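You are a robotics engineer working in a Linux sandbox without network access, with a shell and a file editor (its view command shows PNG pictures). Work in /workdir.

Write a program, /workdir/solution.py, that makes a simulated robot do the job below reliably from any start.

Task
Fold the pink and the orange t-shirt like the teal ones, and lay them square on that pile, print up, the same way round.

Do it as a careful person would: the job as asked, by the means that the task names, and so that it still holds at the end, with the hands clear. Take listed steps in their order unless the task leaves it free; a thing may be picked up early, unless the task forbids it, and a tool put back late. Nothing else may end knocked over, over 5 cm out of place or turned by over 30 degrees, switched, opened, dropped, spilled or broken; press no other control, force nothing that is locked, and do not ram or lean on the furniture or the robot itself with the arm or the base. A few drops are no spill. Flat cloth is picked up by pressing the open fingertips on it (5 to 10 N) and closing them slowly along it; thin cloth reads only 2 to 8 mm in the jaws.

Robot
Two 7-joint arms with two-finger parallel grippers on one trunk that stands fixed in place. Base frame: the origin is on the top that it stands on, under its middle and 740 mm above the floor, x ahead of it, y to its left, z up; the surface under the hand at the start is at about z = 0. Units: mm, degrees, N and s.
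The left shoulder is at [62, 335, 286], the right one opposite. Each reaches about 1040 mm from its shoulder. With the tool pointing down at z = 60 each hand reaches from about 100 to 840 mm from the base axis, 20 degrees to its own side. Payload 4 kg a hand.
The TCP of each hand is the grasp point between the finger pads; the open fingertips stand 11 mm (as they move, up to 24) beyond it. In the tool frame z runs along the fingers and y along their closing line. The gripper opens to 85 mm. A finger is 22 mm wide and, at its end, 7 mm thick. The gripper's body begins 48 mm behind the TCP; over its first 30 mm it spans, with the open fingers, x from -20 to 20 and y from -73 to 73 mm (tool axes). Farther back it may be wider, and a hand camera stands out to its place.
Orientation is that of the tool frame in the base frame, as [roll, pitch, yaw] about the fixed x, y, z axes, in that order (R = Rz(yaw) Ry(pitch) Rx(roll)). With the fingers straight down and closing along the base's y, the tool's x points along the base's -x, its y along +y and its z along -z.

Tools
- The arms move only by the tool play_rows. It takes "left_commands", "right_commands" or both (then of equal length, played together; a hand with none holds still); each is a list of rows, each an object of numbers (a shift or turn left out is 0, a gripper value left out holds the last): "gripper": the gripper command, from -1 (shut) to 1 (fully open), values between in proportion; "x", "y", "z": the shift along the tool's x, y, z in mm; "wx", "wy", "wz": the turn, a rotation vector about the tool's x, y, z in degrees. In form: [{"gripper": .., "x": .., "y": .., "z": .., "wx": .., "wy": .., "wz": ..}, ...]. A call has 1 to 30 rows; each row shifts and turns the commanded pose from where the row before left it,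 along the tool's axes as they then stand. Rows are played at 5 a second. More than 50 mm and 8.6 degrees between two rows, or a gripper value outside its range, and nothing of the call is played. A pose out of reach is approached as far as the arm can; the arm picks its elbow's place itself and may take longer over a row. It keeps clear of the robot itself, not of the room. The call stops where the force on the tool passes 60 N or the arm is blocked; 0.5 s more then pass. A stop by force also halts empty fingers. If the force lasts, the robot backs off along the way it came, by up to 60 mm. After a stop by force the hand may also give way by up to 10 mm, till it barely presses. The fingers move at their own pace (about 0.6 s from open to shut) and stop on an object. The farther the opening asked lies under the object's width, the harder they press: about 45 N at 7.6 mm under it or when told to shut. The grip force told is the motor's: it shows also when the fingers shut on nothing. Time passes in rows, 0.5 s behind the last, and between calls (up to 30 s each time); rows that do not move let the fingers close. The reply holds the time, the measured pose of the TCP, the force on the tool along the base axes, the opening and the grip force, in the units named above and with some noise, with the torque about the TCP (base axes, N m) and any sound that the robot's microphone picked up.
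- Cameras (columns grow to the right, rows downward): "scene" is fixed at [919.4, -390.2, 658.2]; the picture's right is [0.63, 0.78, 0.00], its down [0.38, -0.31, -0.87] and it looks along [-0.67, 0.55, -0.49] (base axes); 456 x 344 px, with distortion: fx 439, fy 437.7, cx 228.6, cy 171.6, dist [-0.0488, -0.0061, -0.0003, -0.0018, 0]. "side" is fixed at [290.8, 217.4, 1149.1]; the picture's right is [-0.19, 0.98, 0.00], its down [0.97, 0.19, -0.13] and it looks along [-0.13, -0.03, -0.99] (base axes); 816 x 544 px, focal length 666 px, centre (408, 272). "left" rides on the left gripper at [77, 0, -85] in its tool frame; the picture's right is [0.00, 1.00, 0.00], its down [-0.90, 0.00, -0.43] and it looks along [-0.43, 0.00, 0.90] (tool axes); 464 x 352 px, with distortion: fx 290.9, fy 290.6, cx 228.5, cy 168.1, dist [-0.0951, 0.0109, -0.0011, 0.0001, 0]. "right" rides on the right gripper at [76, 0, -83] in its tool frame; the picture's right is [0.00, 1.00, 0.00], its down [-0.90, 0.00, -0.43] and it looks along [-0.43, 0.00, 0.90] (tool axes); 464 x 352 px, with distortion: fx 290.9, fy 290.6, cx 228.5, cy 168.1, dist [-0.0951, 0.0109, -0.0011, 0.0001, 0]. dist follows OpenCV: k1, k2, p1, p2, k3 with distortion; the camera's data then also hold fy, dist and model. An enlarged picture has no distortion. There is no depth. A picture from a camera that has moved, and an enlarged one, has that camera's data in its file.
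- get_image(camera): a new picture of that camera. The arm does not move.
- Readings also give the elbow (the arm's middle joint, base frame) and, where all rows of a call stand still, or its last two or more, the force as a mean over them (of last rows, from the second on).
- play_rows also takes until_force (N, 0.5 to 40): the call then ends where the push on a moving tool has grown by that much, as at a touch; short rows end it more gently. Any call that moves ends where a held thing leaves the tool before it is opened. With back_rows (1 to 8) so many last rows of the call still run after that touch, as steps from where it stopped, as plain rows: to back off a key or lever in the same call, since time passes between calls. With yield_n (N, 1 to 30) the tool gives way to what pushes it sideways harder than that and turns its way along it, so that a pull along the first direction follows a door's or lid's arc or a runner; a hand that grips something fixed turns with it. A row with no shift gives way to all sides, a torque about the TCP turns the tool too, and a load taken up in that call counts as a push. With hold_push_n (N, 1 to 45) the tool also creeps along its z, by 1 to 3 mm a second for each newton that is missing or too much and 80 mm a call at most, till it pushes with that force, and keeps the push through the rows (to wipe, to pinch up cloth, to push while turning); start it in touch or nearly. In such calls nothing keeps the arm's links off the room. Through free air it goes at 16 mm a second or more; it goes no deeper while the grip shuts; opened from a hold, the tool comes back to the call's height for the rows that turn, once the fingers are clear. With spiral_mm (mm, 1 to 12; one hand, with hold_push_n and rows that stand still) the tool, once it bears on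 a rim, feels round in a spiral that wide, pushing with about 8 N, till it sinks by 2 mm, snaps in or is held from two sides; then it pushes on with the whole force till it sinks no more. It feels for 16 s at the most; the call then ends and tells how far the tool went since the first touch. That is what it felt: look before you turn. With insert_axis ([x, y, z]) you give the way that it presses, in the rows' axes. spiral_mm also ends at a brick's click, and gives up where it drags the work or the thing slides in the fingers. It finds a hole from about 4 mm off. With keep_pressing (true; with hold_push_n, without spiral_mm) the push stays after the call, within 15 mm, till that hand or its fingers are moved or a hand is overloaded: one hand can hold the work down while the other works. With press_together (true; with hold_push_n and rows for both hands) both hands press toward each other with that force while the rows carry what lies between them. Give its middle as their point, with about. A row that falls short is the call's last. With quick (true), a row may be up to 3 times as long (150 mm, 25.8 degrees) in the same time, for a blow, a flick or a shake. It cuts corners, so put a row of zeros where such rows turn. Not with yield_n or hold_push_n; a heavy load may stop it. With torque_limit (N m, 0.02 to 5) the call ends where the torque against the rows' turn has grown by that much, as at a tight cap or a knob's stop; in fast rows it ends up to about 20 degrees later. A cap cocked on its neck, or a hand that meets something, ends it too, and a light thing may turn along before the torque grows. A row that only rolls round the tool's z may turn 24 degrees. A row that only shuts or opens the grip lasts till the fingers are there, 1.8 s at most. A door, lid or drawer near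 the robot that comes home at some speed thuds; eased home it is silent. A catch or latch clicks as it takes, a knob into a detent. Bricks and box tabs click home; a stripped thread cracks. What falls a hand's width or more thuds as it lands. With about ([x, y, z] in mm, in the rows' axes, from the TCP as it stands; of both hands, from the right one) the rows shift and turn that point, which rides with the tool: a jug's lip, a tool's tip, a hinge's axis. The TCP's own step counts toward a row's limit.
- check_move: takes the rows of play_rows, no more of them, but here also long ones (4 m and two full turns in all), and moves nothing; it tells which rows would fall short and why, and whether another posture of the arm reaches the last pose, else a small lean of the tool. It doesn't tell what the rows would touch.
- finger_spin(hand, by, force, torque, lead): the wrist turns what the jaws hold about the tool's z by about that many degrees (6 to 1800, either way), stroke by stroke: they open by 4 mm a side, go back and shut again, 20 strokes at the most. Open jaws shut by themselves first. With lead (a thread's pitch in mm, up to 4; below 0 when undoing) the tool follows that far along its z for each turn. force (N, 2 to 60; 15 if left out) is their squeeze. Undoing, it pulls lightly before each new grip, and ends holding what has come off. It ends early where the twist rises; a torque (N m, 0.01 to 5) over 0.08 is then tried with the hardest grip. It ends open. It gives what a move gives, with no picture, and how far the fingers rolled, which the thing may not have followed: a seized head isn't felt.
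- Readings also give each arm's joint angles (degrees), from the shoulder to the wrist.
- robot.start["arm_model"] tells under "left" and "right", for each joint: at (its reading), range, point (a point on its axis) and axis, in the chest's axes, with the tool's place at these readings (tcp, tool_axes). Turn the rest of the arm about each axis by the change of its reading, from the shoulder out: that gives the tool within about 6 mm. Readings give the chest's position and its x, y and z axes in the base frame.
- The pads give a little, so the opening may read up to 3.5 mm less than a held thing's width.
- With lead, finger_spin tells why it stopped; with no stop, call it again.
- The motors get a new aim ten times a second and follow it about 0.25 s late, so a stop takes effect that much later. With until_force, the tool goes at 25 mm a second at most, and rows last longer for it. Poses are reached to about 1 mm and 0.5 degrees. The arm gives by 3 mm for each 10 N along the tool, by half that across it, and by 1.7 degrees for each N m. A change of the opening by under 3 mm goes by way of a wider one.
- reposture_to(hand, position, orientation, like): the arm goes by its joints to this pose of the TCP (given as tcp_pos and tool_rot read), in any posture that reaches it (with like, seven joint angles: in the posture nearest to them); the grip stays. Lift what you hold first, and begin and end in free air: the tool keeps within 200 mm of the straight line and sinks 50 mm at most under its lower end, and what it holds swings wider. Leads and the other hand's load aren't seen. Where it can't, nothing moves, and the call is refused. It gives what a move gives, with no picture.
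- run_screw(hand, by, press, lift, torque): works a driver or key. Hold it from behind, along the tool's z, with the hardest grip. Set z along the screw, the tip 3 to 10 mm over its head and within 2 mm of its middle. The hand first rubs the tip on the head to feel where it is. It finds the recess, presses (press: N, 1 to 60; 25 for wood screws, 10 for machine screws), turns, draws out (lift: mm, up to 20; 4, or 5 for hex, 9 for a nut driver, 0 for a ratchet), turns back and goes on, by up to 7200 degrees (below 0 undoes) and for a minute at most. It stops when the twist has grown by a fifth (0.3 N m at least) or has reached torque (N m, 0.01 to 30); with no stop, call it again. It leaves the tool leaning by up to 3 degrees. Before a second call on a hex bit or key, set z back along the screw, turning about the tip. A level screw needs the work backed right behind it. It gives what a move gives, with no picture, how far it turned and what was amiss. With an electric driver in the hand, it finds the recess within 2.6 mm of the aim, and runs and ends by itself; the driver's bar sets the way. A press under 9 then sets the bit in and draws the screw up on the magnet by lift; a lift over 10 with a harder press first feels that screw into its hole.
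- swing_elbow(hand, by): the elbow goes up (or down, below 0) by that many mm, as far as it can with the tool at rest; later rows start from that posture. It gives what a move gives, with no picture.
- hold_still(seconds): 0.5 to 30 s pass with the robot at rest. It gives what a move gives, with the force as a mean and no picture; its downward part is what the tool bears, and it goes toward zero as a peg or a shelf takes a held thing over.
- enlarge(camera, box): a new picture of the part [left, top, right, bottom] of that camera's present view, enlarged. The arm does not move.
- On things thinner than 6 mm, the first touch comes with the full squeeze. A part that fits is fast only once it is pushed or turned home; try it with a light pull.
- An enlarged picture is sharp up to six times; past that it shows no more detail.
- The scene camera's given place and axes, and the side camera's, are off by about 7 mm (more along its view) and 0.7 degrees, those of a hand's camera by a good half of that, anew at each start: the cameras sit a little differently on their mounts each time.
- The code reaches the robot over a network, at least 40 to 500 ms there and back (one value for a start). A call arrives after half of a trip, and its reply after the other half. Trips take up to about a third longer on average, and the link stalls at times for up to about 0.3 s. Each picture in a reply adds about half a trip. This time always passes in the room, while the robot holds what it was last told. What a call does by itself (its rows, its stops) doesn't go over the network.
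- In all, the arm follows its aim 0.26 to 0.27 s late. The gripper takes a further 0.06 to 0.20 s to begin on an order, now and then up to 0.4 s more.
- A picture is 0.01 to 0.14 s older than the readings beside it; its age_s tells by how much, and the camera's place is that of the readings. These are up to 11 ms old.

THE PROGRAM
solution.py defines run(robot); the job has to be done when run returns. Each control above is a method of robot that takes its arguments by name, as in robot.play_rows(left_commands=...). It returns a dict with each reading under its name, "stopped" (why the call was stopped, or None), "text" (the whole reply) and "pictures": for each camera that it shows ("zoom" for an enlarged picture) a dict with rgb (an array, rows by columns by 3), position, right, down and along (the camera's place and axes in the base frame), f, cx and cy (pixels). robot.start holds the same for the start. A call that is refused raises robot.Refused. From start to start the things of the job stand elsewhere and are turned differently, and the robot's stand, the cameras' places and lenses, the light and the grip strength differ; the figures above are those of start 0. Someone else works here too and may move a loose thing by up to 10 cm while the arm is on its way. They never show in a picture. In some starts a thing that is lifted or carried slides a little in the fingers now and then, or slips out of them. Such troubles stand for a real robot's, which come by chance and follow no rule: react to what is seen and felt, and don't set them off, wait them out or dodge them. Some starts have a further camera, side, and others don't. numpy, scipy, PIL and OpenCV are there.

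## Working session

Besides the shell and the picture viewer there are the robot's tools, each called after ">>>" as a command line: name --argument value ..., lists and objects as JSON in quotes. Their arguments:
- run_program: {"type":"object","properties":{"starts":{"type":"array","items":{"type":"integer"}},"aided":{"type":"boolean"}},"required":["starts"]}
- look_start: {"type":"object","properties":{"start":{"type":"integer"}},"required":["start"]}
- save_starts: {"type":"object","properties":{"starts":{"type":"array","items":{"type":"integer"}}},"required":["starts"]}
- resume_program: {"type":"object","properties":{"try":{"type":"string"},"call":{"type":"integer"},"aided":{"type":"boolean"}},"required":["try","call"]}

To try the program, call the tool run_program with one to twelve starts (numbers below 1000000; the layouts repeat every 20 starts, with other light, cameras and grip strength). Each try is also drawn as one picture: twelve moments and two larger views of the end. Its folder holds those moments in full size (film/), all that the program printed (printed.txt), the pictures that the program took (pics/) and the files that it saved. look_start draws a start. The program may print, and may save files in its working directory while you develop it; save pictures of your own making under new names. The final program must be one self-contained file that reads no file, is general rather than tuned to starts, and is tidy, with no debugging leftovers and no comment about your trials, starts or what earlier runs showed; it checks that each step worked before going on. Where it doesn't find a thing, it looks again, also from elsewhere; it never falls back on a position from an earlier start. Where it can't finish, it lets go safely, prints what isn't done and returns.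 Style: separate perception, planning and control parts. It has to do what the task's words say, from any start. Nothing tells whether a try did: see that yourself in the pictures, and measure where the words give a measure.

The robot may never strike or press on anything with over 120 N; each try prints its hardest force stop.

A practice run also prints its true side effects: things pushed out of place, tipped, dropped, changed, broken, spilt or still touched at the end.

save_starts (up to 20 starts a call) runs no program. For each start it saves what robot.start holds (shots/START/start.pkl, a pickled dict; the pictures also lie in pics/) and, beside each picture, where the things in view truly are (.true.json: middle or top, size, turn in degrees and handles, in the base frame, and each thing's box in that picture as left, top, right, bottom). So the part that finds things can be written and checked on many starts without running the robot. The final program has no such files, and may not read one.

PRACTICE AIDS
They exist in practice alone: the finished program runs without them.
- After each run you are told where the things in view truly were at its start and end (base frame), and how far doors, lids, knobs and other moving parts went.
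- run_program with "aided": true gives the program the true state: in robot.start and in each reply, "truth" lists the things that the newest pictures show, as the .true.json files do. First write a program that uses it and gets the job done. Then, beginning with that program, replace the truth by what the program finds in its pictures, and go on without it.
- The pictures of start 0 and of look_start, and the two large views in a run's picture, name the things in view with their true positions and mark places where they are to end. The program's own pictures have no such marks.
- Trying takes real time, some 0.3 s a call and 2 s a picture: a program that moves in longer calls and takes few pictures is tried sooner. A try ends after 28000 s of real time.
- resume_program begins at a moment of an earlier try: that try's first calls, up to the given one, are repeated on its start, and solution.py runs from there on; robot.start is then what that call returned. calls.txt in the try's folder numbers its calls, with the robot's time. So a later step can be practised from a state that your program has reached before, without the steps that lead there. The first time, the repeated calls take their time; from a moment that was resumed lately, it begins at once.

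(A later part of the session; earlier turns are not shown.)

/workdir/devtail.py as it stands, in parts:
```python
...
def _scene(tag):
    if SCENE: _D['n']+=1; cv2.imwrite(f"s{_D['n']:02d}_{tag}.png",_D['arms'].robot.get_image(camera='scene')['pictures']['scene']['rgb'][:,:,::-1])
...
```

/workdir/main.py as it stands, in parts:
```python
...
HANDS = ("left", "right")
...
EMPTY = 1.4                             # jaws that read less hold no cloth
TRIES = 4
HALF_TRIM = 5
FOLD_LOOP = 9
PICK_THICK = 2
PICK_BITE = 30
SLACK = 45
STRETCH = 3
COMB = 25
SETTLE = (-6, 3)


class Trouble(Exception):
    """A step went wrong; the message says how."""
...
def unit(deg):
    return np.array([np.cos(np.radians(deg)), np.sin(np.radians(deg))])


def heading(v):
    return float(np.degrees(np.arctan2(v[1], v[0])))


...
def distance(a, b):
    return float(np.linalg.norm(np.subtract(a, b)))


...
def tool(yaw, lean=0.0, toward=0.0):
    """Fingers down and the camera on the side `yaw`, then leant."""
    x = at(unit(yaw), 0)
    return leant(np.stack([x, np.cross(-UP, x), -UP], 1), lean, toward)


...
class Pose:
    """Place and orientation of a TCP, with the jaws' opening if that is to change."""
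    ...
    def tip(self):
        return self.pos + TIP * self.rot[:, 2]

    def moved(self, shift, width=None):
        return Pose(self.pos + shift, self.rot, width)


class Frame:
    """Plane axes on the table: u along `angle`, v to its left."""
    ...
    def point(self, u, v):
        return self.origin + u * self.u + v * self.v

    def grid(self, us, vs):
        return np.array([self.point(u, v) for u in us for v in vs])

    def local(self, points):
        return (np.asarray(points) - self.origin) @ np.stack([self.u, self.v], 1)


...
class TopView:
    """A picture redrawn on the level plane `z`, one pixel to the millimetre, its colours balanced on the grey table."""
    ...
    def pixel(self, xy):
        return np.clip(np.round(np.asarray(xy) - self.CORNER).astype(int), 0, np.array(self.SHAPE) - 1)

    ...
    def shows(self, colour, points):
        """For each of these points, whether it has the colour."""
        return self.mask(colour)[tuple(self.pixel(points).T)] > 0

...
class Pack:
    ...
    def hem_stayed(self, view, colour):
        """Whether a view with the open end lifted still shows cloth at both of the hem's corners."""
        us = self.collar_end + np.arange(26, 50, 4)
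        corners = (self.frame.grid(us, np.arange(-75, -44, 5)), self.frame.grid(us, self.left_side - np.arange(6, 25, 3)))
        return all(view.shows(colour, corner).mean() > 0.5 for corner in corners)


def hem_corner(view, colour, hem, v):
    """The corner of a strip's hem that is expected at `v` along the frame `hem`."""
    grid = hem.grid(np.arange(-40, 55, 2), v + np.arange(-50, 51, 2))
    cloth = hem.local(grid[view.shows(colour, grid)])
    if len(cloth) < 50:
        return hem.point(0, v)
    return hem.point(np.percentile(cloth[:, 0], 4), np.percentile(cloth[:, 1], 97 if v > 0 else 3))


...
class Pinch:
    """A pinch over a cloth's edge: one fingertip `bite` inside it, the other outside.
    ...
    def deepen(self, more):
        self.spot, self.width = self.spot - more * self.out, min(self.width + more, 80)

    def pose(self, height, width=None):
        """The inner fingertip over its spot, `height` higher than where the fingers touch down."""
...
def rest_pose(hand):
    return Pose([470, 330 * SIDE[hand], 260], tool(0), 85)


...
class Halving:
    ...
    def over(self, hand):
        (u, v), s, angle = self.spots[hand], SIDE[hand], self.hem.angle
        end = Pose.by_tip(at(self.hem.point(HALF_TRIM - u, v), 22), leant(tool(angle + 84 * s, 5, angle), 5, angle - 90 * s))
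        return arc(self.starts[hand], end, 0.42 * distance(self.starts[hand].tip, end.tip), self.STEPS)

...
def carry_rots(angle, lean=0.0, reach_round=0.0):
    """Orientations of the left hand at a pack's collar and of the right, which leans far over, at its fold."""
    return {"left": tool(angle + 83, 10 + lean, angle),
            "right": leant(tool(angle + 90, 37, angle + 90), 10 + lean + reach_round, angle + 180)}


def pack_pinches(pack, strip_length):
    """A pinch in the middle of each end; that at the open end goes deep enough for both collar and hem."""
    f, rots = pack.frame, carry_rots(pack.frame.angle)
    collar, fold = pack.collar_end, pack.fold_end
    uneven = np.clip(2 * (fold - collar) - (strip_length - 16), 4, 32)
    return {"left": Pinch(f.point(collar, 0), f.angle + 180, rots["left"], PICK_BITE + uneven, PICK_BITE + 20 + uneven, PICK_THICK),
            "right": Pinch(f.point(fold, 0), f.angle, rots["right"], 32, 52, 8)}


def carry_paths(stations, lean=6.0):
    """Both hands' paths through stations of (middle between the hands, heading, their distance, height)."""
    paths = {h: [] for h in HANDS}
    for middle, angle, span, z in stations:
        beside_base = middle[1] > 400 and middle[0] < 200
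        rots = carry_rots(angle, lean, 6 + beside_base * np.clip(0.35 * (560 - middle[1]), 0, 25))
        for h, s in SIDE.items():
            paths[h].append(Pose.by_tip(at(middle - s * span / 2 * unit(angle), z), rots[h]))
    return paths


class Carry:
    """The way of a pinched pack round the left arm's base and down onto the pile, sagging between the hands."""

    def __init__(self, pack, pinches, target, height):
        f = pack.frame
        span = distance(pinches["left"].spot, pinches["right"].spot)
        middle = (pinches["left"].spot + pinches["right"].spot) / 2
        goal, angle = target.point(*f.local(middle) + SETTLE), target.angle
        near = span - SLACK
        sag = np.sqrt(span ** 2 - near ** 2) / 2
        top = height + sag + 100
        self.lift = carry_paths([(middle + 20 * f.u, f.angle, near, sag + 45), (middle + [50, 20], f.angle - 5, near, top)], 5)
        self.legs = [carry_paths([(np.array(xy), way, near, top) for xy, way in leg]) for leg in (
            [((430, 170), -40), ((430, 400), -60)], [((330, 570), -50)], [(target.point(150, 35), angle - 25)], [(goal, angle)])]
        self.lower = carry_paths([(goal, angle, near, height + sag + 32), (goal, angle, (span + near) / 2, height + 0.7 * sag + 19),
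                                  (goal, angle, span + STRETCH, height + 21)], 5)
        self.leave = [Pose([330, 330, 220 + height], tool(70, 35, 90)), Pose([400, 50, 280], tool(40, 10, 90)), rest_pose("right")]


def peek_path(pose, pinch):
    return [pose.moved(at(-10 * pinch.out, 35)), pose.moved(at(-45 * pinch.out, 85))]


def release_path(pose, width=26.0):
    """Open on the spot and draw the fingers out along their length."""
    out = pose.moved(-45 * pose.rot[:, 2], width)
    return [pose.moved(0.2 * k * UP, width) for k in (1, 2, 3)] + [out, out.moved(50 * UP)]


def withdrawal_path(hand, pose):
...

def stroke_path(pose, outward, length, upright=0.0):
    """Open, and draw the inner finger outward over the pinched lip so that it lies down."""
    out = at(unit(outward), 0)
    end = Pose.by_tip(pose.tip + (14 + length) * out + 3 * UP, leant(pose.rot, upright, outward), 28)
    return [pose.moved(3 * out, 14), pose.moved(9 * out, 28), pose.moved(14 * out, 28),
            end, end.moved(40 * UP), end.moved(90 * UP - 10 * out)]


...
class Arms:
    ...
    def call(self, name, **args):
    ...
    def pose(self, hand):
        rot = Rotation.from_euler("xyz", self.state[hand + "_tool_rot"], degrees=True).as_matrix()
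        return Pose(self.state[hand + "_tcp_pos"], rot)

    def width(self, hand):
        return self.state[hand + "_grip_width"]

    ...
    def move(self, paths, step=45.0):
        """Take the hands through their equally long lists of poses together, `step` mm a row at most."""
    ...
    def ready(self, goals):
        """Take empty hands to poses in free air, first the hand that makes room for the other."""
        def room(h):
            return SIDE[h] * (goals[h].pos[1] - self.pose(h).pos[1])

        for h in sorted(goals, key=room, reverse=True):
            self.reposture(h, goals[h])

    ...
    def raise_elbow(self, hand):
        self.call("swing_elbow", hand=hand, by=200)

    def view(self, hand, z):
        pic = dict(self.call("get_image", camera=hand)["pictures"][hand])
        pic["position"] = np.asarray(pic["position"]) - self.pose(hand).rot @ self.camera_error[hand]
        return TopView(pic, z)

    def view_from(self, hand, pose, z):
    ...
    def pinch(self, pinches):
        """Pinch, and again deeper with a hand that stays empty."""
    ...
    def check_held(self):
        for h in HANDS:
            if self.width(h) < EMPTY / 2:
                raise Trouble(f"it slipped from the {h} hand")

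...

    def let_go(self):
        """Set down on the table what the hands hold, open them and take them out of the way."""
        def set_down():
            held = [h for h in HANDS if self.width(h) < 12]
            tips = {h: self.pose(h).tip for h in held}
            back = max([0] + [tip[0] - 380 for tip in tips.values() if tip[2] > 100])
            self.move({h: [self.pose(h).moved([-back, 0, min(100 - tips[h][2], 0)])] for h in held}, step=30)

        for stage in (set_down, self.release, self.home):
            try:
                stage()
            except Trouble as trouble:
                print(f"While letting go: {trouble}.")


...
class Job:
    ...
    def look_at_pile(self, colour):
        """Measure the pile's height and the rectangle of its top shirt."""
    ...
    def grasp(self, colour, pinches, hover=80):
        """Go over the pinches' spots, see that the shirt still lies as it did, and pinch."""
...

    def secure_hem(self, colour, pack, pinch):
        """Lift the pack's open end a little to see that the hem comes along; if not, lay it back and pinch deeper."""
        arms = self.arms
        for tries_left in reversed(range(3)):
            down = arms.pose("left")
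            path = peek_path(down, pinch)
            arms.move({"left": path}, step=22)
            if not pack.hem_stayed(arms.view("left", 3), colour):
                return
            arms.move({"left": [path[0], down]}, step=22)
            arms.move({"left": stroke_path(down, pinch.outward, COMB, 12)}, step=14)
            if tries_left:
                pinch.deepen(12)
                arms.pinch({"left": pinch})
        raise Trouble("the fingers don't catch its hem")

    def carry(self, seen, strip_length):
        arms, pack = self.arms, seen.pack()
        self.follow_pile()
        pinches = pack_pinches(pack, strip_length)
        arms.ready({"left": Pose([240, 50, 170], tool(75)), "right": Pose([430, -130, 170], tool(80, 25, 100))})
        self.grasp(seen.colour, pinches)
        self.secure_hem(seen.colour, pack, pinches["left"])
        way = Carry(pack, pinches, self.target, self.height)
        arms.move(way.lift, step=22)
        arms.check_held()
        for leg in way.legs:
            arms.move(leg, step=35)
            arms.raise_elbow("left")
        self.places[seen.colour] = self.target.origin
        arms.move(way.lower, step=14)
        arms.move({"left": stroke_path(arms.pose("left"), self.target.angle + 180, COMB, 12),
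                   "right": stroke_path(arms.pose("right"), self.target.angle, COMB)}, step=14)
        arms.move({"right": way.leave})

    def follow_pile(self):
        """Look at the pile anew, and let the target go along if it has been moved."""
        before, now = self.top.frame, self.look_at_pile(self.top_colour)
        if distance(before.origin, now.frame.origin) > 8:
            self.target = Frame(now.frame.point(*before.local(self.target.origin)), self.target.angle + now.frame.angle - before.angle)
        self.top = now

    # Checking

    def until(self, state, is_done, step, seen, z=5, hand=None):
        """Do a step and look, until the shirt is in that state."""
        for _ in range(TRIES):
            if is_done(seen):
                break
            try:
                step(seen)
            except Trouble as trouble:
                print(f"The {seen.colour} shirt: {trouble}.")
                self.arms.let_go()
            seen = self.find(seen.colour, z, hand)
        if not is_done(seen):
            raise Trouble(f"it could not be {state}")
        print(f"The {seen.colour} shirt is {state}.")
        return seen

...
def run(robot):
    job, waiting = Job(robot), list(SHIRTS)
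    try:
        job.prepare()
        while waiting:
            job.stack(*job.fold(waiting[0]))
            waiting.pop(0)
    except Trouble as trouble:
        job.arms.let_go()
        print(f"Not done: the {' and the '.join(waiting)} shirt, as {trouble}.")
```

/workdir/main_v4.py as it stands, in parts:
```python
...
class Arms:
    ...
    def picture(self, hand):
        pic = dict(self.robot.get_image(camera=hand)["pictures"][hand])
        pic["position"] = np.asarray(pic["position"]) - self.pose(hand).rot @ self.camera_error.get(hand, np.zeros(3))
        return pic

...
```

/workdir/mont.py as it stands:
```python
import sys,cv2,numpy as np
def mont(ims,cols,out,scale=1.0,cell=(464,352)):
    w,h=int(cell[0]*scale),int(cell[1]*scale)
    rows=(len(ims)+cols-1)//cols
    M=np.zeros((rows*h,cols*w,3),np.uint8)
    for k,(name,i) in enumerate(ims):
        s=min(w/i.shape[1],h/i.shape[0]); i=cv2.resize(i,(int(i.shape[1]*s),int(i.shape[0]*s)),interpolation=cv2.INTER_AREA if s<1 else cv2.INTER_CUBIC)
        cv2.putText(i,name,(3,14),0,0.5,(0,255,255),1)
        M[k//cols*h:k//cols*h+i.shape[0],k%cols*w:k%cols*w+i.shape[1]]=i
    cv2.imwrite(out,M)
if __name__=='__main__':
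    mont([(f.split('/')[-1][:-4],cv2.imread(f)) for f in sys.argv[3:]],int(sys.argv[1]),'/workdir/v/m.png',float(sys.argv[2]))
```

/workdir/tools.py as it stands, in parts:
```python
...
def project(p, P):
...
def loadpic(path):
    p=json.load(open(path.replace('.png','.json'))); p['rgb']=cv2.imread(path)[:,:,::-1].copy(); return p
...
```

View /workdir/v/m1.png

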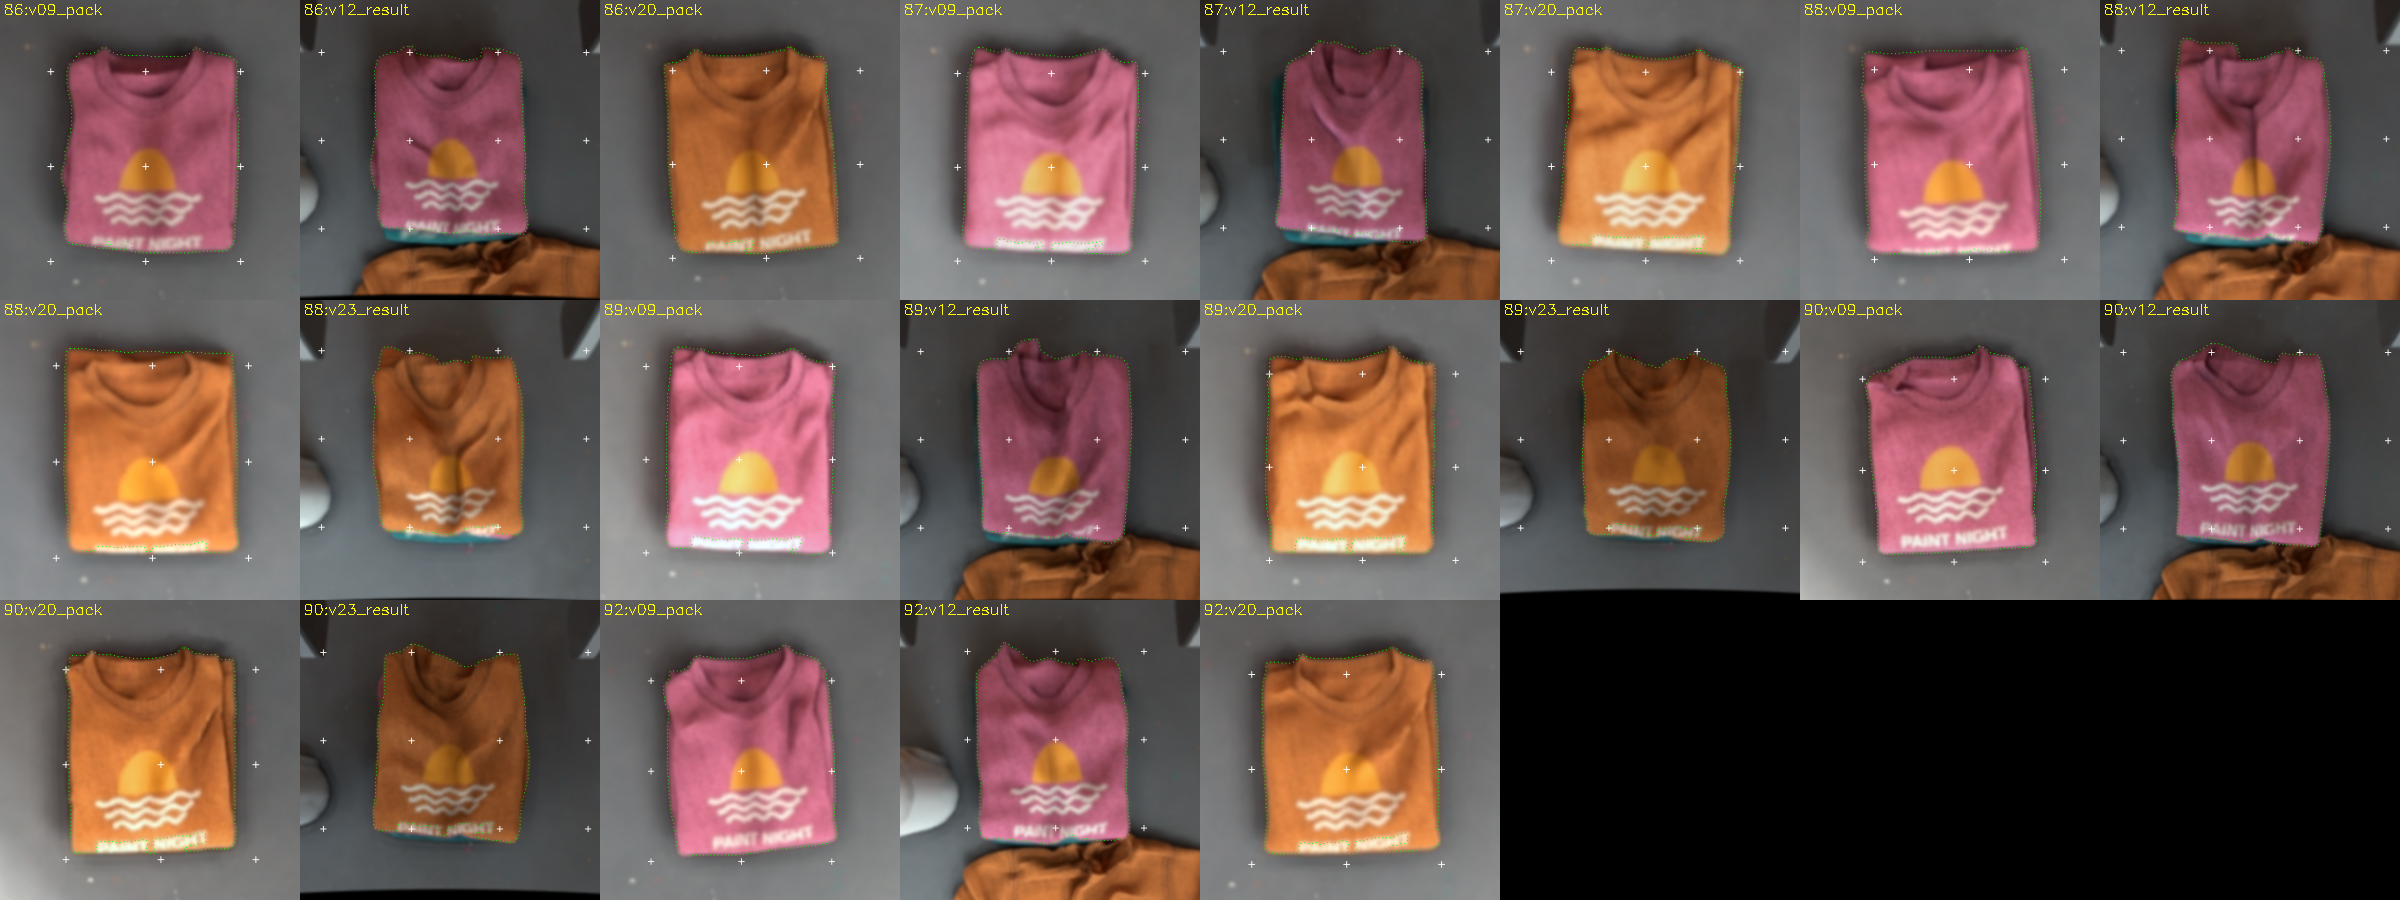

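View /workdir/v/m2.png

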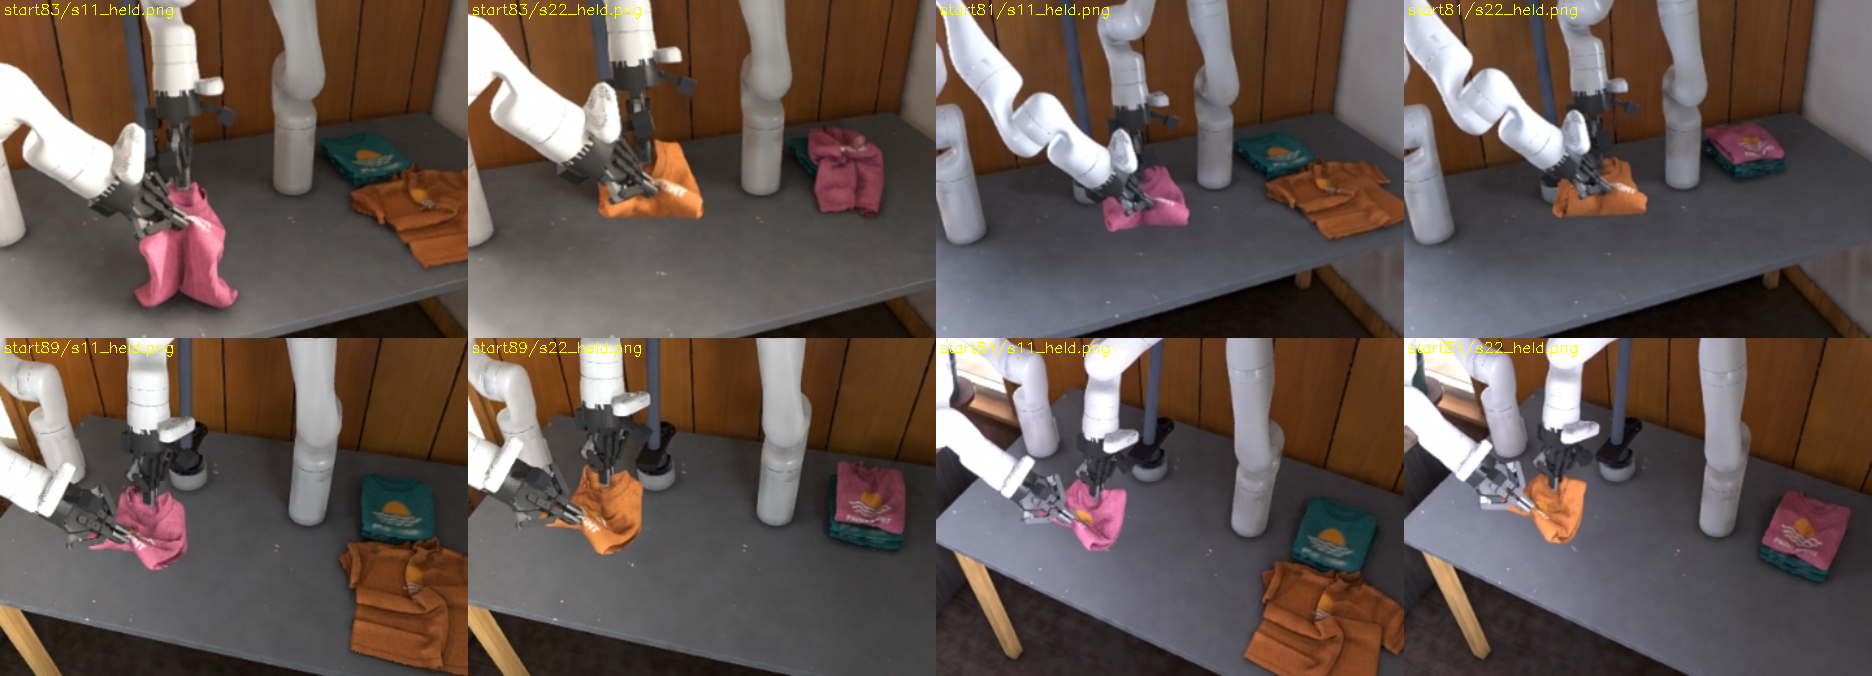

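```bash
cd /workdir && for f in runs/021_start92 runs/020_start60; do echo $f; tac $f/log.txt | grep -m1 -B11 -A4 "held" | tac | cut -c7-190; done; echo; grep -B5 "held 3.2 4.2" runs/021_start80/log.txt | cut -c7-190; cat kin.py | head -60; cat ext.py
```

```text
runs/021_start92
920 pinched l3.4(60) r4.0(52)
608 play  |l [263, 6, 108] e[88, 147, 662] q[83, 26, 24, 120, -2, 32, -145] |r [360, -4, 31] e[395, -362, 536] q[-4, 54, -38, 119, -38, 13, 106]

612 play  |l [289, 25, 248] e[67, 264, 702] q[92, 8, 32, 112, 10, 52, -146] |r [390, 6, 240] e[262, -337, 656] q[0, 29, -28, 101, -35, 56, 76]
079 held 2.9 4.0
618 play  |l [405, 448, 247] e[171, 319, 691] q[9, 14, 51, 109, -29, 68, 31] |r [445, 346, 242] e[147, -52, 591] q[74, 43, 24, 72, -30, 27, -18]
620 swinl |l [405, 449, 247] e[150, 347, 696] q[-7, 12, 31, 109, -24, 65, 26] |r [445, 347, 242] e[147, -52, 591] q[74, 43, 24, 72, -30, 27, -18]
622 play  |l [295, 608, 244] e[167, 407, 687] q[-32, 18, 40, 104, -26, 73, 48] |r [352, 520, 239] e[143, 40, 470] q[78, 64, 28, 28, -26, 48, -33]
624 swinl |l [296, 608, 244] e[120, 429, 692] q[-57, 16, 7, 103, -18, 69, 38] |r [352, 520, 239] e[144, 39, 471] q[78, 64, 28, 29, -26, 48, -33]
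627 play  |l [111, 553, 248] e[47, 317, 708] q[-73, -3, 23, 123, -14, 68, 42] |r [207, 501, 237] e[165, -11, 539] q[73, 53, 0, 53, -35, 36, 5]
629 swinl |l [111, 553, 248] e[49, 311, 706] q[-73, -3, 23, 123, -14, 68, 42] |r [207, 501, 238] e[165, -11, 539] q[73, 53, 0, 53, -35, 36, 5]
631 play  |l [-40, 498, 244] e[52, 292, 708] q[-90, -6, 45, 125, -8, 70, 53] |r [73, 488, 237] e[200, 5, 495] q[68, 61, -16, 46, -42, 53, 24]
632 swinl |l [-39, 499, 244] e[52, 292, 702] q[-90, -6, 45, 125, -8, 70, 53] |r [73, 488, 237] e[204, 7, 493] q[68, 61, -16, 46, -42, 53, 24]
636 play  |l [-59, 493, 115] e[18, 459, 684] q[-105, 18, 45, 138, -30, 46, 90] |r [99, 482, 108] e[237, 20, 432] q[64, 70, -21, 50, -44, 44, 37]
639 play  |l [-82, 491, 208] e[44, 285, 707] q[-82, -7, 49, 132, 4, 55, 43] |r [126, 485, 202] e[233, 9, 468] q[64, 65, -18, 43, -40, 54, 28]
 right 887 [ 470. -330.  260.] [63.7, 64.7, -17.9, 42.9, -40.0, 54.4, 27.5]
runs/020_start60
555 play  |l [234, -2, 27] e[98, 86, 625] q[82, 36, 17, 125, -2, 16, -149] |r [381, -17, 31] e[398, -378, 533] q[-7, 54, -39, 119, -37, 13, 105]
354 pinched l2.9(52) r7.1(52)
557 play  |l [279, -4, 111] e[104, 149, 662] q[78, 26, 20, 118, 0, 32, -143] |r [381, -17, 31] e[398, -378, 533] q[-7, 54, -39, 119, -37, 13, 105]
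560 play  |l [303, 23, 243] e[75, 259, 699] q[84, 10, 27, 112, 10, 51, -141] |r [411, -4, 238] e[268, -346, 649] q[-3, 30, -29, 100, -34, 55, 75]
533 held 2.2 4.0
565 play  |l [403, 446, 242] e[162, 331, 693] q[4, 13, 44, 110, -28, 66, 30] |r [444, 345, 238] e[149, -53, 589] q[74, 43, 23, 73, -29, 25, -18]
566 swinl |l [403, 446, 243] e[162, 331, 693] q[4, 13, 44, 110, -28, 66, 29] |r [444, 345, 238] e[149, -53, 589] q[74, 43, 23, 73, -29, 26, -18]
568 play  |l [295, 613, 244] e[196, 399, 675] q[-24, 21, 52, 104, -30, 76, 54] |r [356, 519, 239] e[141, 42, 464] q[78, 64, 30, 28, -28, 48, -32]
570 swinl |l [295, 613, 244] e[171, 408, 683] q[-31, 18, 42, 103, -27, 74, 50] |r [356, 518, 239] e[141, 42, 464] q[78, 64, 30, 28, -28, 48, -32]
572 play  |l [111, 605, 244] e[93, 379, 702] q[-46, 7, 55, 117, -20, 70, 51] |r [206, 546, 239] e[132, 37, 482] q[80, 62, 15, 30, -31, 49, -7]
573 swinl |l [111, 605, 245] e[97, 377, 704] q[-46, 7, 55, 117, -20, 70, 50] |r [207, 546, 239] e[132, 37, 482] q[80, 62, 15, 30, -31, 49, -7]
575 play  |l [-37, 543, 244] e[54, 341, 708] q[-62, 0, 71, 122, -13, 70, 55] |r [74, 532, 237] e[133, 41, 469] q[80, 64, 3, 28, -38, 59, 15]
576 swinl |l [-36, 543, 244] e[54, 341, 708] q[-62, 0, 71, 122, -13, 70, 55] |r [75, 532, 238] e[134, 40, 473] q[80, 64, 3, 28, -38, 58, 15]
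579 play  |l [-59, 545, 113] e[58, 528, 659] q[-88, 27, 60, 133, -40, 54, 94] |r [100, 533, 108] e[158, 55, 428] q[77, 71, -2, 38, -40, 45, 28]
582 play  |l [-84, 545, 206] e[106, 390, 699] q[-45, 10, 93, 127, -14, 57, 62] |r [128, 534, 200] e[168, 44, 443] q[75, 68, 0, 26, -37, 58, 19]
588 play  |l [-84, 544, 206] e[104, 390, 700] q[-45, 10, 93, 127, -14, 57, 62] |r [470, -330, 260] e[185, -261, 682] q[32, 19, 44, 97, -14, 69, 15]

574 play  |l [213, 4, 27] e[80, 86, 627] q[86, 36, 17, 128, -2, 14, -150] |r [356, -13, 33] e[400, -387, 527] q[-8, 55, -43, 123, -40, 6, 106]
032 pinched l3.2(54) r4.2(52)
576 play  |l [258, 2, 111] e[93, 156, 668] q[82, 25, 21, 121, 0, 31, -144] |r [357, -13, 32] e[400, -387, 527] q[-8, 55, -42, 123, -40, 6, 106]

580 play  |l [285, 27, 251] e[71, 274, 704] q[88, 7, 28, 112, 10, 53, -142] |r [389, 0, 247] e[245, -346, 663] q[-3, 27, -30, 104, -37, 53, 74]
214 held 3.2 4.2
import numpy as np
from scipy.spatial.transform import Rotation as Rot
from scipy.optimize import least_squares
from tools import start
from lib0 import down
S=start(0); CH=np.array(S['chest position'])
def fk(h,q):
    m=S['arm_model'][h]; R=np.eye(3); t=np.zeros(3); pts=[]
    for i in range(7):
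        p=np.array(m['point'][i]); a=np.array(m['axis'][i]); a=a/np.linalg.norm(a)
        pts.append(R@p+t+CH)
        Q=Rot.from_rotvec(a*np.radians(q[i]-m['at'][i])).as_matrix()
        t=R@(p-Q@p)+t; R=R@Q
    return R@np.array(m['tcp'])+t+CH, R@np.array(m['tool_axes']).T, pts
def ik(h,p,R,q3=0):
    sg=-1 if h=='left' else 1
    w=np.array(p)-310*R[:,2]; b=np.array([60,330*-sg,286]); d=w-b
    head=np.degrees(np.arctan2(d[1],d[0])); yaw=np.degrees(np.arctan2(R[1,0],R[0,0]))
    q0=np.array([sg*head,25,0,110,0,45,sg*((yaw-head+180)%360-180)])
    def f(q):
        P,Q,pts=fk(h,q); e=pts[3]-b; n=np.cross(d,[0,0,1]); n/=np.linalg.norm(n)
        return np.r_[P-p,200*Rot.from_matrix(Q.T@R).as_rotvec(),0.02*(e@n)]
    rg=np.array(S['arm_model'][h]['range'])
    r=least_squares(f,np.clip(q0,rg[:,0]+1,rg[:,1]-1),bounds=(rg[:,0],rg[:,1]))
    return r.x,np.linalg.norm(r.fun[:6])
def caps(h,q):
    P,R,p=fk(h,q)
    return [(p[0]*[1,1,0],p[1],47),(p[1],p[3],47),(p[3],p[4],45),(p[4],p[5],48),(p[5],P-100*R[:,2],43),
            (P-75*R[:,2]-50*R[:,1],P-75*R[:,2]+50*R[:,1],22),(P-75*R[:,2],P,18),(P-85*R[:,2]+77*R[:,0],P-160*R[:,2]+55*R[:,0],28)]
def segd(a,b,c,d):
    t=np.linspace(0,1,25)[:,None]; A=a+(b-a)*t; C=c+(d-c)*t
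    return np.linalg.norm(A[:,None]-C[None],axis=2).min()
POLE=[(np.array([-5,-15,0.]),np.array([-5,-15,800.]),20),(np.array([-60,0,55.]),np.array([30,0,55.]),33)]
def clear(A,B): return min(segd(a,b,c,d)-r-s for a,b,r in A for c,d,s in B)
def chk(tag,**t):
    C={}; o=tag
    for h,(p,R) in t.items():
        q,e=ik(h,np.array(p,float),R); C[h]=caps(h,q)
        o+=f" | {h[0]} err{e:.0f} q{np.round(q).astype(int).tolist()} pole{clear(C[h],POLE):.0f} own{clear(C[h][:1],C[h][4:]):.0f}"
    if len(C)==2: o+=f" | gap {clear(C['left'],C['right']):.0f}"
    print(o)
import sys,re,numpy as np
for f in sys.argv[1:]:
    print(f)
    for l in open(f):
        m=re.findall(r'\|(\w) \[([^]]*)\] e\[([^]]*)\] q\[([^]]*)\]',l)
        for h,p,e,q in m:
            e=np.array(eval(e)); q=np.array(eval(q))
            if e[0]<-70 or e[2]<330 or q[3]>138 or abs(q[6])>165 or abs(q[5])>112 or abs(q[2])>65: print('   ',l.split()[0],l.split()[1],h,p,'e',e,'q',q)
        if not m and not l.startswith('  MISS') or (l.startswith('  MISS') and int(l.split()[2])>55): print(l.rstrip()[:170])
```

```bash
cd /workdir && cat > t_carry.py <<'EOF'
import numpy as np, main as M, kin, cv2, glob, json
from tools import loadpic
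def show(tag,st,span=88):
    P=M.carry_paths([(np.array(xy),a,span,z) for xy,a,z in st])
    for i,s in enumerate(st): kin.chk(f"{tag} {s}",**{h:(P[h][i].pos,P[h][i].rot) for h in P})
show('old',[((335,20),-5,228),((380,95),-22,228),((430,170),-40,228),((430,285),-50,228),((430,400),-60,228),((330,570),-50,228),((162,580),-25,228),((20,545),0,228)])
show('new',[((360,20),-5,165),((410,95),-22,165),((460,170),-40,165),((450,285),-50,165),((440,400),-60,165),((330,570),-50,180),((162,580),-25,195),((20,545),0,195)])
from mont import mont
ims=[]
for s in (81,84,85,86,83):
    d=f'runs/021_start{s}'
    for f in sorted(glob.glob(d+'/pics/*_scene.png'))[2::2]:
        p=loadpic(f); p['position']=np.array(p['position']); im=p['rgb'][:,:,::-1].copy()
        for z in range(0,240,20):
            c,r=M.project(p,np.array([[385.,-60,z],[385,0,z],[385,80,z]]))
            for a,b in zip(c,r): cv2.circle(im,(int(a),int(b)),1,(0,255,0) if z%100 else (255,0,0),-1)
        c,r=M.project(p,np.array([[350.,10,120]])); c,r=int(c[0]),int(r[0])
        ims.append((str(s),cv2.resize(cv2.copyMakeBorder(im,99,99,99,99,0)[r+99-85:r+99+85,c+99-85:c+99+85],None,fx=2,fy=2)))
mont(ims,5,'v/m.png',1,(340,340))
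EOF
python3 t_carry.py | cut -c1-190
```

```text
old ((335, 20), -5, 228) | l err0 q[70, 7, 6, 112, 16, 53, -151] pole136 own242 | r err0 q[21, 25, 3, 103, -49, 65, 86] pole252 own349 | gap 32
old ((380, 95), -22, 228) | l err0 q[22, 0, -21, 120, 8, 45, -109] pole227 own215 | r err0 q[28, 24, 3, 104, -57, 50, 72] pole247 own370 | gap 32
old ((430, 170), -40, 228) | l err0 q[35, 0, 21, 120, -9, 46, -52] pole252 own224 | r err0 q[37, 26, 3, 102, -59, 32, 53] pole228 own383 | gap 32
old ((430, 285), -50, 228) | l err0 q[8, 2, 21, 118, -19, 54, -10] pole252 own233 | r err0 q[52, 32, 2, 91, -37, 20, 13] pole184 own432 | gap 32
old ((430, 400), -60, 228) | l err0 q[-28, 11, 5, 108, -19, 63, 19] pole252 own274 | r err0 q[63, 42, 2, 71, 5, 25, -43] pole139 own512 | gap 32
old ((330, 570), -50, 228) | l err0 q[-59, 15, 4, 102, -17, 70, 37] pole252 own287 | r err0 q[73, 64, 5, 25, 0, 49, -40] pole91 own628 | gap 32
old ((162, 580), -25, 228) | l err0 q[-85, 5, 10, 115, -16, 69, 44] pole251 own201 | r err0 q[78, 61, 4, 31, -17, 47, -13] pole66 own619 | gap 32
old ((20, 545), 0, 228) | l err0 q[-98, 0, 31, 120, -13, 71, 52] pole251 own154 | r err0 q[80, 62, 4, 31, -39, 56, 14] pole56 own619 | gap 30
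new ((360, 20), -5, 165) | l err0 q[64, 14, 4, 117, 19, 41, -152] pole154 own255 | r err0 q[19, 33, 2, 103, -52, 61, 94] pole252 own362 | gap 32
new ((410, 95), -22, 165) | l err0 q[44, 8, 6, 125, 7, 31, -105] pole241 own235 | r err0 q[26, 33, 2, 103, -62, 47, 82] pole250 own375 | gap 32
new ((460, 170), -40, 165) | l err0 q[18, 10, 5, 123, -15, 33, -45] pole252 own253 | r err0 q[35, 34, 2, 101, -70, 30, 68] pole234 own385 | gap 32
new ((450, 285), -50, 165) | l err0 q[-7, 11, 5, 122, -23, 42, -5] pole252 own245 | r err0 q[50, 38, 2, 92, -58, 15, 36] pole191 own425 | gap 32
new ((440, 400), -60, 165) | l err0 q[-29, 17, 3, 113, -22, 52, 22] pole252 own278 | r err0 q[62, 47, 2, 74, 6, 17, -44] pole143 own500 | gap 32
new ((330, 570), -50, 180) | l err0 q[-60, 19, 3, 107, -18, 62, 39] pole252 own283 | r err0 q[73, 65, 4, 32, 1, 41, -41] pole92 own617 | gap 32
new ((162, 580), -25, 195) | l err0 q[-88, 8, 6, 119, -17, 63, 46] pole251 own197 | r err0 q[78, 62, 3, 36, -18, 42, -11] pole66 own611 | gap 32
new ((20, 545), 0, 195) | l err0 q[-118, 3, 13, 124, -14, 64, 55] pole251 own151 | r err0 q[80, 63, 3, 35, -40, 52, 18] pole56 own611 | gap 30
```

View /workdir/v/m.png

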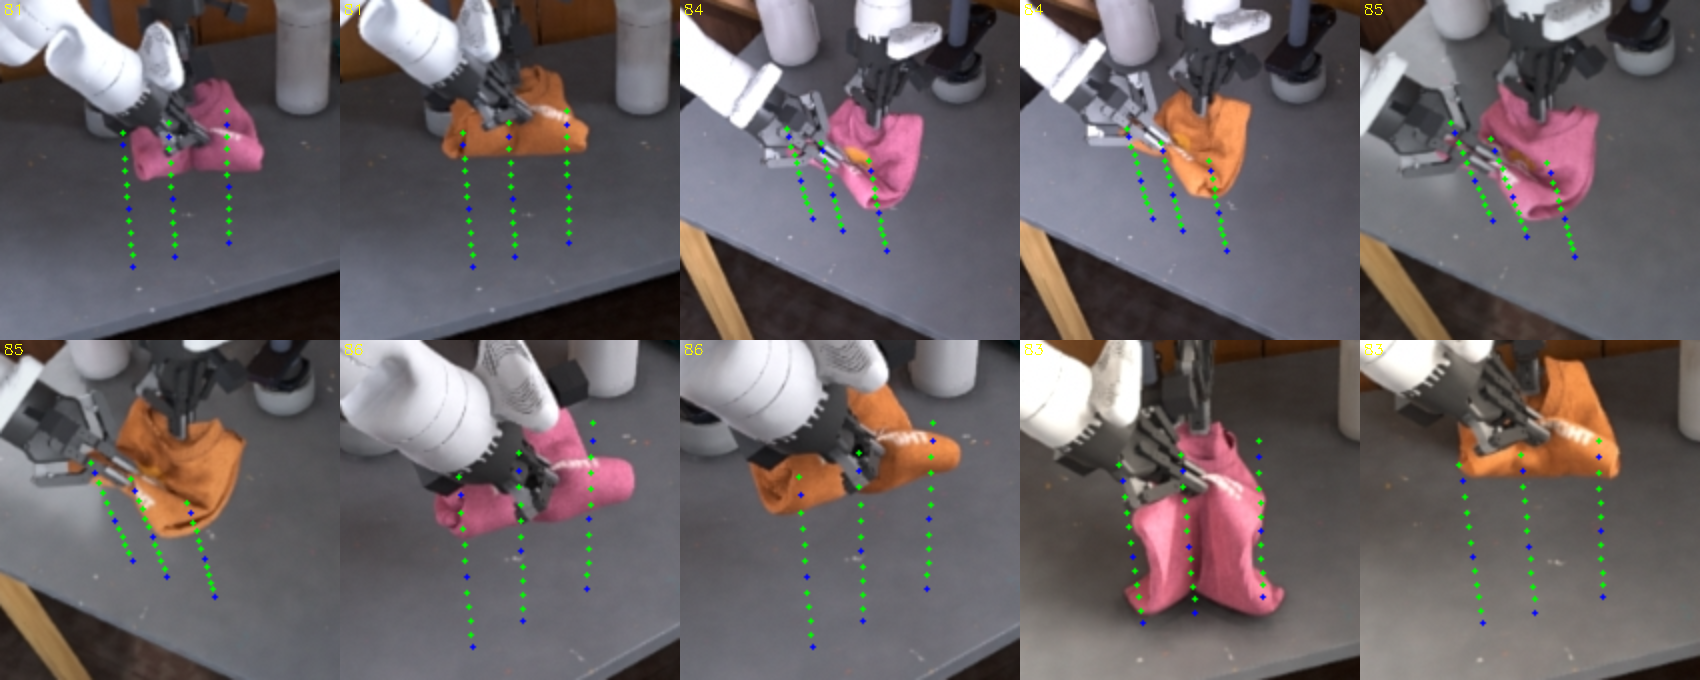

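```bash
cd /workdir && python3 - <<'EOF'
s=open('main.py').read()
def rep(a,b):
    global s
    assert s.count(a)==1,(s.count(a),a)
    s=s.replace(a,b)
rep('''TRIES = 4
HALF_TRIM = 5
FOLD_LOOP = 9
PICK_THICK = 2
PICK_BITE = 30
SLACK = 45
STRETCH = 3
COMB = 25
SETTLE = (-6, 3)
''','''FIRM = 3.2                              # jaws that read less hold too few layers to carry a folded shirt
FOLD_LOOP = 9                           # cloth that the bend of a fold takes up
TRIES = 4
''')
rep("self.hem.point(HALF_TRIM - u, v)","self.hem.point(1 - u, v)")
i=s.index('def pack_pinches'); j=s.index('def carry_paths')
s=s[:i]+'''def pack_pinches(pack, strip_length, ledge):
    """A pinch in the middle of each end; that at the open end goes deep enough for both collar and hem."""
    f, rots = pack.frame, carry_rots(pack.frame.angle)
    collar, fold = pack.collar_end, pack.fold_end
    uneven = np.clip(2 * (fold - collar + FOLD_LOOP) - strip_length, 4, 20)
    return {"left": Pinch(f.point(collar, 0), f.angle + 180, rots["left"], 40 + uneven, 60 + uneven),
            "right": Pinch(f.point(fold, 0), f.angle, rots["right"], 32, 52, 8, ledge)}


'''+s[j:]
i=s.index('class Carry'); j=s.index('def peek_path')
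s=s[:i]+'''class Carry:
    """The way of a pinched pack round the left arm's base and down onto the pile, sagging between the hands.

    It stays low and far out, since a hand that is high and near brings its shoulder into a singular posture.
    """
    SLACK = 45

    def __init__(self, pack, pinches, target, height):
        f = pack.frame
        span = distance(pinches["left"].spot, pinches["right"].spot)
        middle = (pinches["left"].spot + pinches["right"].spot) / 2
        goal, angle = target.point(*f.local(middle)), target.angle
        near = span - self.SLACK
        sag = np.sqrt(span ** 2 - near ** 2) / 2
        low = 155
        top = max(height + 110, low)
        self.lift = carry_paths([(middle + 20 * f.u, f.angle, near, sag + 45), ((360, 10), -5, near, 190)], 5)
        self.legs = [carry_paths([(xy, way, near, z) for xy, way, z in leg]) for leg in (
            [((420, 60), -18, low), ((470, 180), -40, low), ((445, 400), -60, low)], [((330, 570), -50, top)],
            [(target.point(150, 35), angle - 25, top)], [(goal, angle, top)])]
        self.lower = carry_paths([(goal, angle, near, height + sag + 32), (goal, angle, (span + near) / 2, height + 0.7 * sag + 19),
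                                  (goal, angle, span + 3, height + 21)], 5)
        self.leave = [Pose([330, 330, 220 + height], tool(70, 35, 90)), Pose([400, 50, 280], tool(40, 10, 90)), rest_pose("right")]
        # If the lower half hangs down after the lift, it is laid out under the upper half again.
        self.back = carry_paths([((330, -20), 0, near, 215), ((225, -40), 0, near, 215), ((235, -40), 0, near, 165),
                                 ((330, -40), 0, near, 100), ((380, -40), 0, span, 45), ((380, -40), 0, span, 20)], 5)


'''+s[j:]
rep('''    """Both hands' paths through stations of (middle between the hands, heading, their distance, height)."""
''','''    """Both hands' paths through stations of (middle between the hands, heading, their distance, height).

    Beside the left arm's base the right hand leans farther, so that its forearm clears that arm.
    """
''')
rep("def stroke_path(pose, outward, length, upright=0.0):","def stroke_path(pose, outward, length=25.0, upright=0.0):")
rep('''def hem_corner(''','''def hangs_down(pic, colour, tip):
    """Whether a picture from the side shows cloth close to the table under these fingertips."""
    return TopView(pic, 50).shows(colour, Frame(tip[:2], 0).grid(np.arange(-20, 21, 5), np.arange(-10, 41, 5))).mean() > 0.4


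def hem_corner(''')
rep('''    def view(self, hand, z):
        pic = dict(self.call("get_image", camera=hand)["pictures"][hand])
        pic["position"] = np.asarray(pic["position"]) - self.pose(hand).rot @ self.camera_error[hand]
        return TopView(pic, z)
''','''    def picture(self, camera):
        pic = dict(self.call("get_image", camera=camera)["pictures"][camera])
        pic["position"] = np.array(pic["position"], float)
        if camera in HANDS:
            pic["position"] -= self.pose(camera).rot @ self.camera_error[camera]
        return pic

    def view(self, hand, z):
        return TopView(self.picture(hand), z)
''')
rep('''    def let_go(self):
        """Set down on the table what the hands hold, open them and take them out of the way."""
''','''    def let_go(self, z):
        """Bring what the hands hold down to the height `z` over the table, open them and take them out of the way."""
''')
rep("min(100 - tips[h][2], 0)","min(z - tips[h][2], 0)")
s=s.replace("self.arms.let_go()","self.let_go()").replace("job.arms.let_go()","job.let_go()")
i=s.index('    def secure_hem'); j=s.index('    # Checking')
s=s[:i]+'''    def secure_hem(self, colour, pack, pinch):
        """Lift the pack's open end a little to see that the hem comes along; if not, lay it back and pinch deeper."""
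        arms = self.arms
        for tries_left in reversed(range(3)):
            down = arms.pose("left")
            if arms.width("left") >= FIRM or not tries_left:
                path = peek_path(down, pinch)
                arms.move({"left": path}, step=22)
                if not pack.hem_stayed(arms.view("left", 3), colour):
                    return
                arms.move({"left": [path[0], down]}, step=22)
            arms.move({"left": stroke_path(down, pinch.outward, upright=12)}, step=14)
            if tries_left:
                pinch.deepen(9)
                arms.pinch({"left": pinch})
        raise Trouble("the fingers don't catch its hem")

    def leave_pack(self, angle):
        self.arms.move({"left": stroke_path(self.arms.pose("left"), angle + 180, upright=12),
                        "right": stroke_path(self.arms.pose("right"), angle)}, step=14)

    def carry(self, seen, strip_length):
        arms, pack = self.arms, seen.pack()
        self.follow_pile()
        pinches = pack_pinches(pack, strip_length, self.ledge)
        arms.ready({"left": Pose([240, 50, 170], tool(75)), "right": Pose([430, -130, 170], tool(80, 25, 100))})
        self.grasp(seen.colour, pinches)
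        self.secure_hem(seen.colour, pack, pinches["left"])
        way = Carry(pack, pinches, self.target, self.height)
        arms.move(way.lift, step=22)
        if hangs_down(arms.picture("scene"), seen.colour, arms.pose("right").tip):
            arms.move(way.back, step=18)
            self.leave_pack(0)
            raise Trouble("its hem slipped from the fingers")
        for leg in way.legs:
            arms.check_held()
            arms.move(leg, step=35)
            arms.raise_elbow("left")
        self.places[seen.colour] = self.target.origin
        arms.move(way.lower, step=14)
        self.leave_pack(self.target.angle)
        arms.move({"right": way.leave})

    def follow_pile(self):
        """Look at the pile anew, and let the target go along if it has been moved."""
        before, now = self.top, self.look_at_pile(self.top_colour)
        same_shape = now.print_up and distance((before.length, before.width), (now.length, now.width)) < 15
        if same_shape and distance(before.frame.origin, now.frame.origin) > 8:
            self.target = Frame(now.frame.point(*before.frame.local(self.target.origin)),
                                self.target.angle + now.frame.angle - before.frame.angle)
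        self.top = now

    def let_go(self):
        self.arms.let_go(self.height + 30)

'''+s[j:]
open('main.py','w').write(s)
EOF
cat > t_hang.py <<'EOF'
import numpy as np, main as M, glob, json
from tools import loadpic
for run in ('020','021'):
  for d in sorted(glob.glob(f'runs/{run}_start*')):
    fs=sorted(glob.glob(d+'/pics/*_scene.png')); o=[]
    for f,c in zip(fs[2::2],('pink','orange')):
        p=loadpic(f); p['position']=np.array(p['position']); tip=np.array([395 if run=='020' else 380,20,0.])
        sh=M.TopView(p,50).shows(c,M.Frame(tip[:2],0).grid(np.arange(-20,21,5),np.arange(-10,41,5))).mean()
        o.append(f"{c[0]}{sh:.2f}")
    e=p['position']-[400,0,50]
    print(d[-2:],*o,f"el{np.degrees(np.arctan2(e[2],np.hypot(*e[:2]))):.0f} az{M.heading(e):.0f}",end=' | ')
print()
r=[]
for f in glob.glob('shots/*/pics/000_scene.json'):
    e=np.array(json.load(open(f))['position'])-[400,0,50]; r.append((np.degrees(np.arctan2(e[2],np.hypot(*e[:2]))),M.heading(e)))
print(np.min(r,0),np.max(r,0))
EOF
python3 t_hang.py; grep -n "" runs/021_start83/calls.txt | sed -n '138,148p'; ls runs/021_start83/pics | grep scene.png
```

```text
60 p0.11 o0.65 el49 az51 | 61 p0.55 el41 az116 | 62 p0.00 o0.00 el49 az-53 | 63 p0.77 el46 az59 | 64 p1.00 el43 az121 | 65 p0.00 o0.00 el47 az20 | 66 p0.00 el50 az-57 | 67 p0.00 o0.00 el51 az1 | 68 p0.99 o0.00 el55 az-29 | 69 p0.00 el43 az-29 | 71 p0.44 el56 az42 | 72 p0.00 el50 az58 | 80 p0.00 o0.00 el61 az43 | 81 p0.00 o0.00 el39 az-15 | 82 p0.62 o0.29 el48 az128 | 83 p1.00 o0.00 el44 az-7 | 84 p0.02 o0.00 el53 az45 | 85 p0.32 o0.00 el55 az52 | 86 p0.00 o0.00 el48 az-32 | 87 p0.00 o0.00 el39 az-49 | 88 p0.00 o0.00 el51 az6 | 89 p0.00 o0.00 el52 az36 | 90 p0.00 o0.00 el56 az-13 | 92 p0.00 o0.00 el56 az54 | 
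[ 37.51643248 -62.38338226] [ 66.62918056 132.56829469]
138:138 390.9 s get_image
139:139 391.9 s get_image
140:140 393.8 s play_rows
141:141 395.3 s play_rows
142:142 396.6 s play_rows
143:143 399.1 s play_rows
144:144 405.8 s play_rows
145:145 406.1 s get_image
146:146 411.8 s play_rows
147:147 414.9 s play_rows
148:148 419.4 s play_rows
000_scene.png
055_scene.png
144_scene.png
180_scene.png
261_scene.png
```

```bash
cd /workdir && cat > t_hang.py <<'EOF'
import numpy as np, main as M, glob, json, re, cv2
from tools import loadpic
from mont import mont
BAD={'60o','62o','63p','64p','68p','83p'}; res=[]; ims=[]
for run in ('020','021'):
  for d in sorted(glob.glob(f'runs/{run}_start*')):
    fs=sorted(glob.glob(d+'/pics/*_scene.png'))
    packs=re.findall(r'  pack \[\s*(\S+)\s+(\S+?)\s*\]',open(d+'/log.txt').read())
    for f,c,pk in zip(fs[2::2],('pink','orange'),packs):
        if d[-2:]+c[0]=='71o': continue
        p=loadpic(f); p['position']=np.array(p['position']); tip=np.array([float(pk[0])+104,float(pk[1])+16,0.])
        az=M.heading(p['position']-tip); o=[]
        for z,side in ((15,50),(30,50),(30,70)):
            v=M.TopView(p,z); pts=M.Frame(tip[:2]+[0,side*M.unit(az)[1]],0).grid(np.arange(-20,21,5),np.arange(-20,21,5))
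            o.append(v.shows(c,pts).mean())
        res.append((d[-2:]+c[0],d[-2:]+c[0] in BAD,az,o))
        if c=='pink' or res[-1][1]:
            im=np.clip(v.rgb[:,:,::-1],0,255).astype(np.uint8).copy()
            for q in v.pixel(pts): im[q[0],q[1]]=(0,255,0)
            m=v.pixel(tip[:2]); ims.append((res[-1][0],cv2.copyMakeBorder(im,300,300,300,300,0)[m[0]+100:m[0]+450,m[1]+125:m[1]+475]))
for n,b,az,o in res:
    if b or max(o)>0: print(n,'BAD' if b else 'ok',round(az),np.round(o,2))
mont(ims,9,'v/m.png',1,(210,210))
EOF
python3 t_hang.py
```

```text
60o BAD 50 [0.27 0.37 0.1 ]
62o BAD -53 [0. 0. 0.]
63p BAD 59 [0.33 0.54 0.49]
64p BAD 122 [0.78 0.98 0.77]
68p BAD -30 [0.47 0.65 0.73]
71p ok 41 [0.01 0.1  0.01]
82p ok 127 [0.05 0.28 0.  ]
83p BAD -9 [0.31 0.65 0.63]
```

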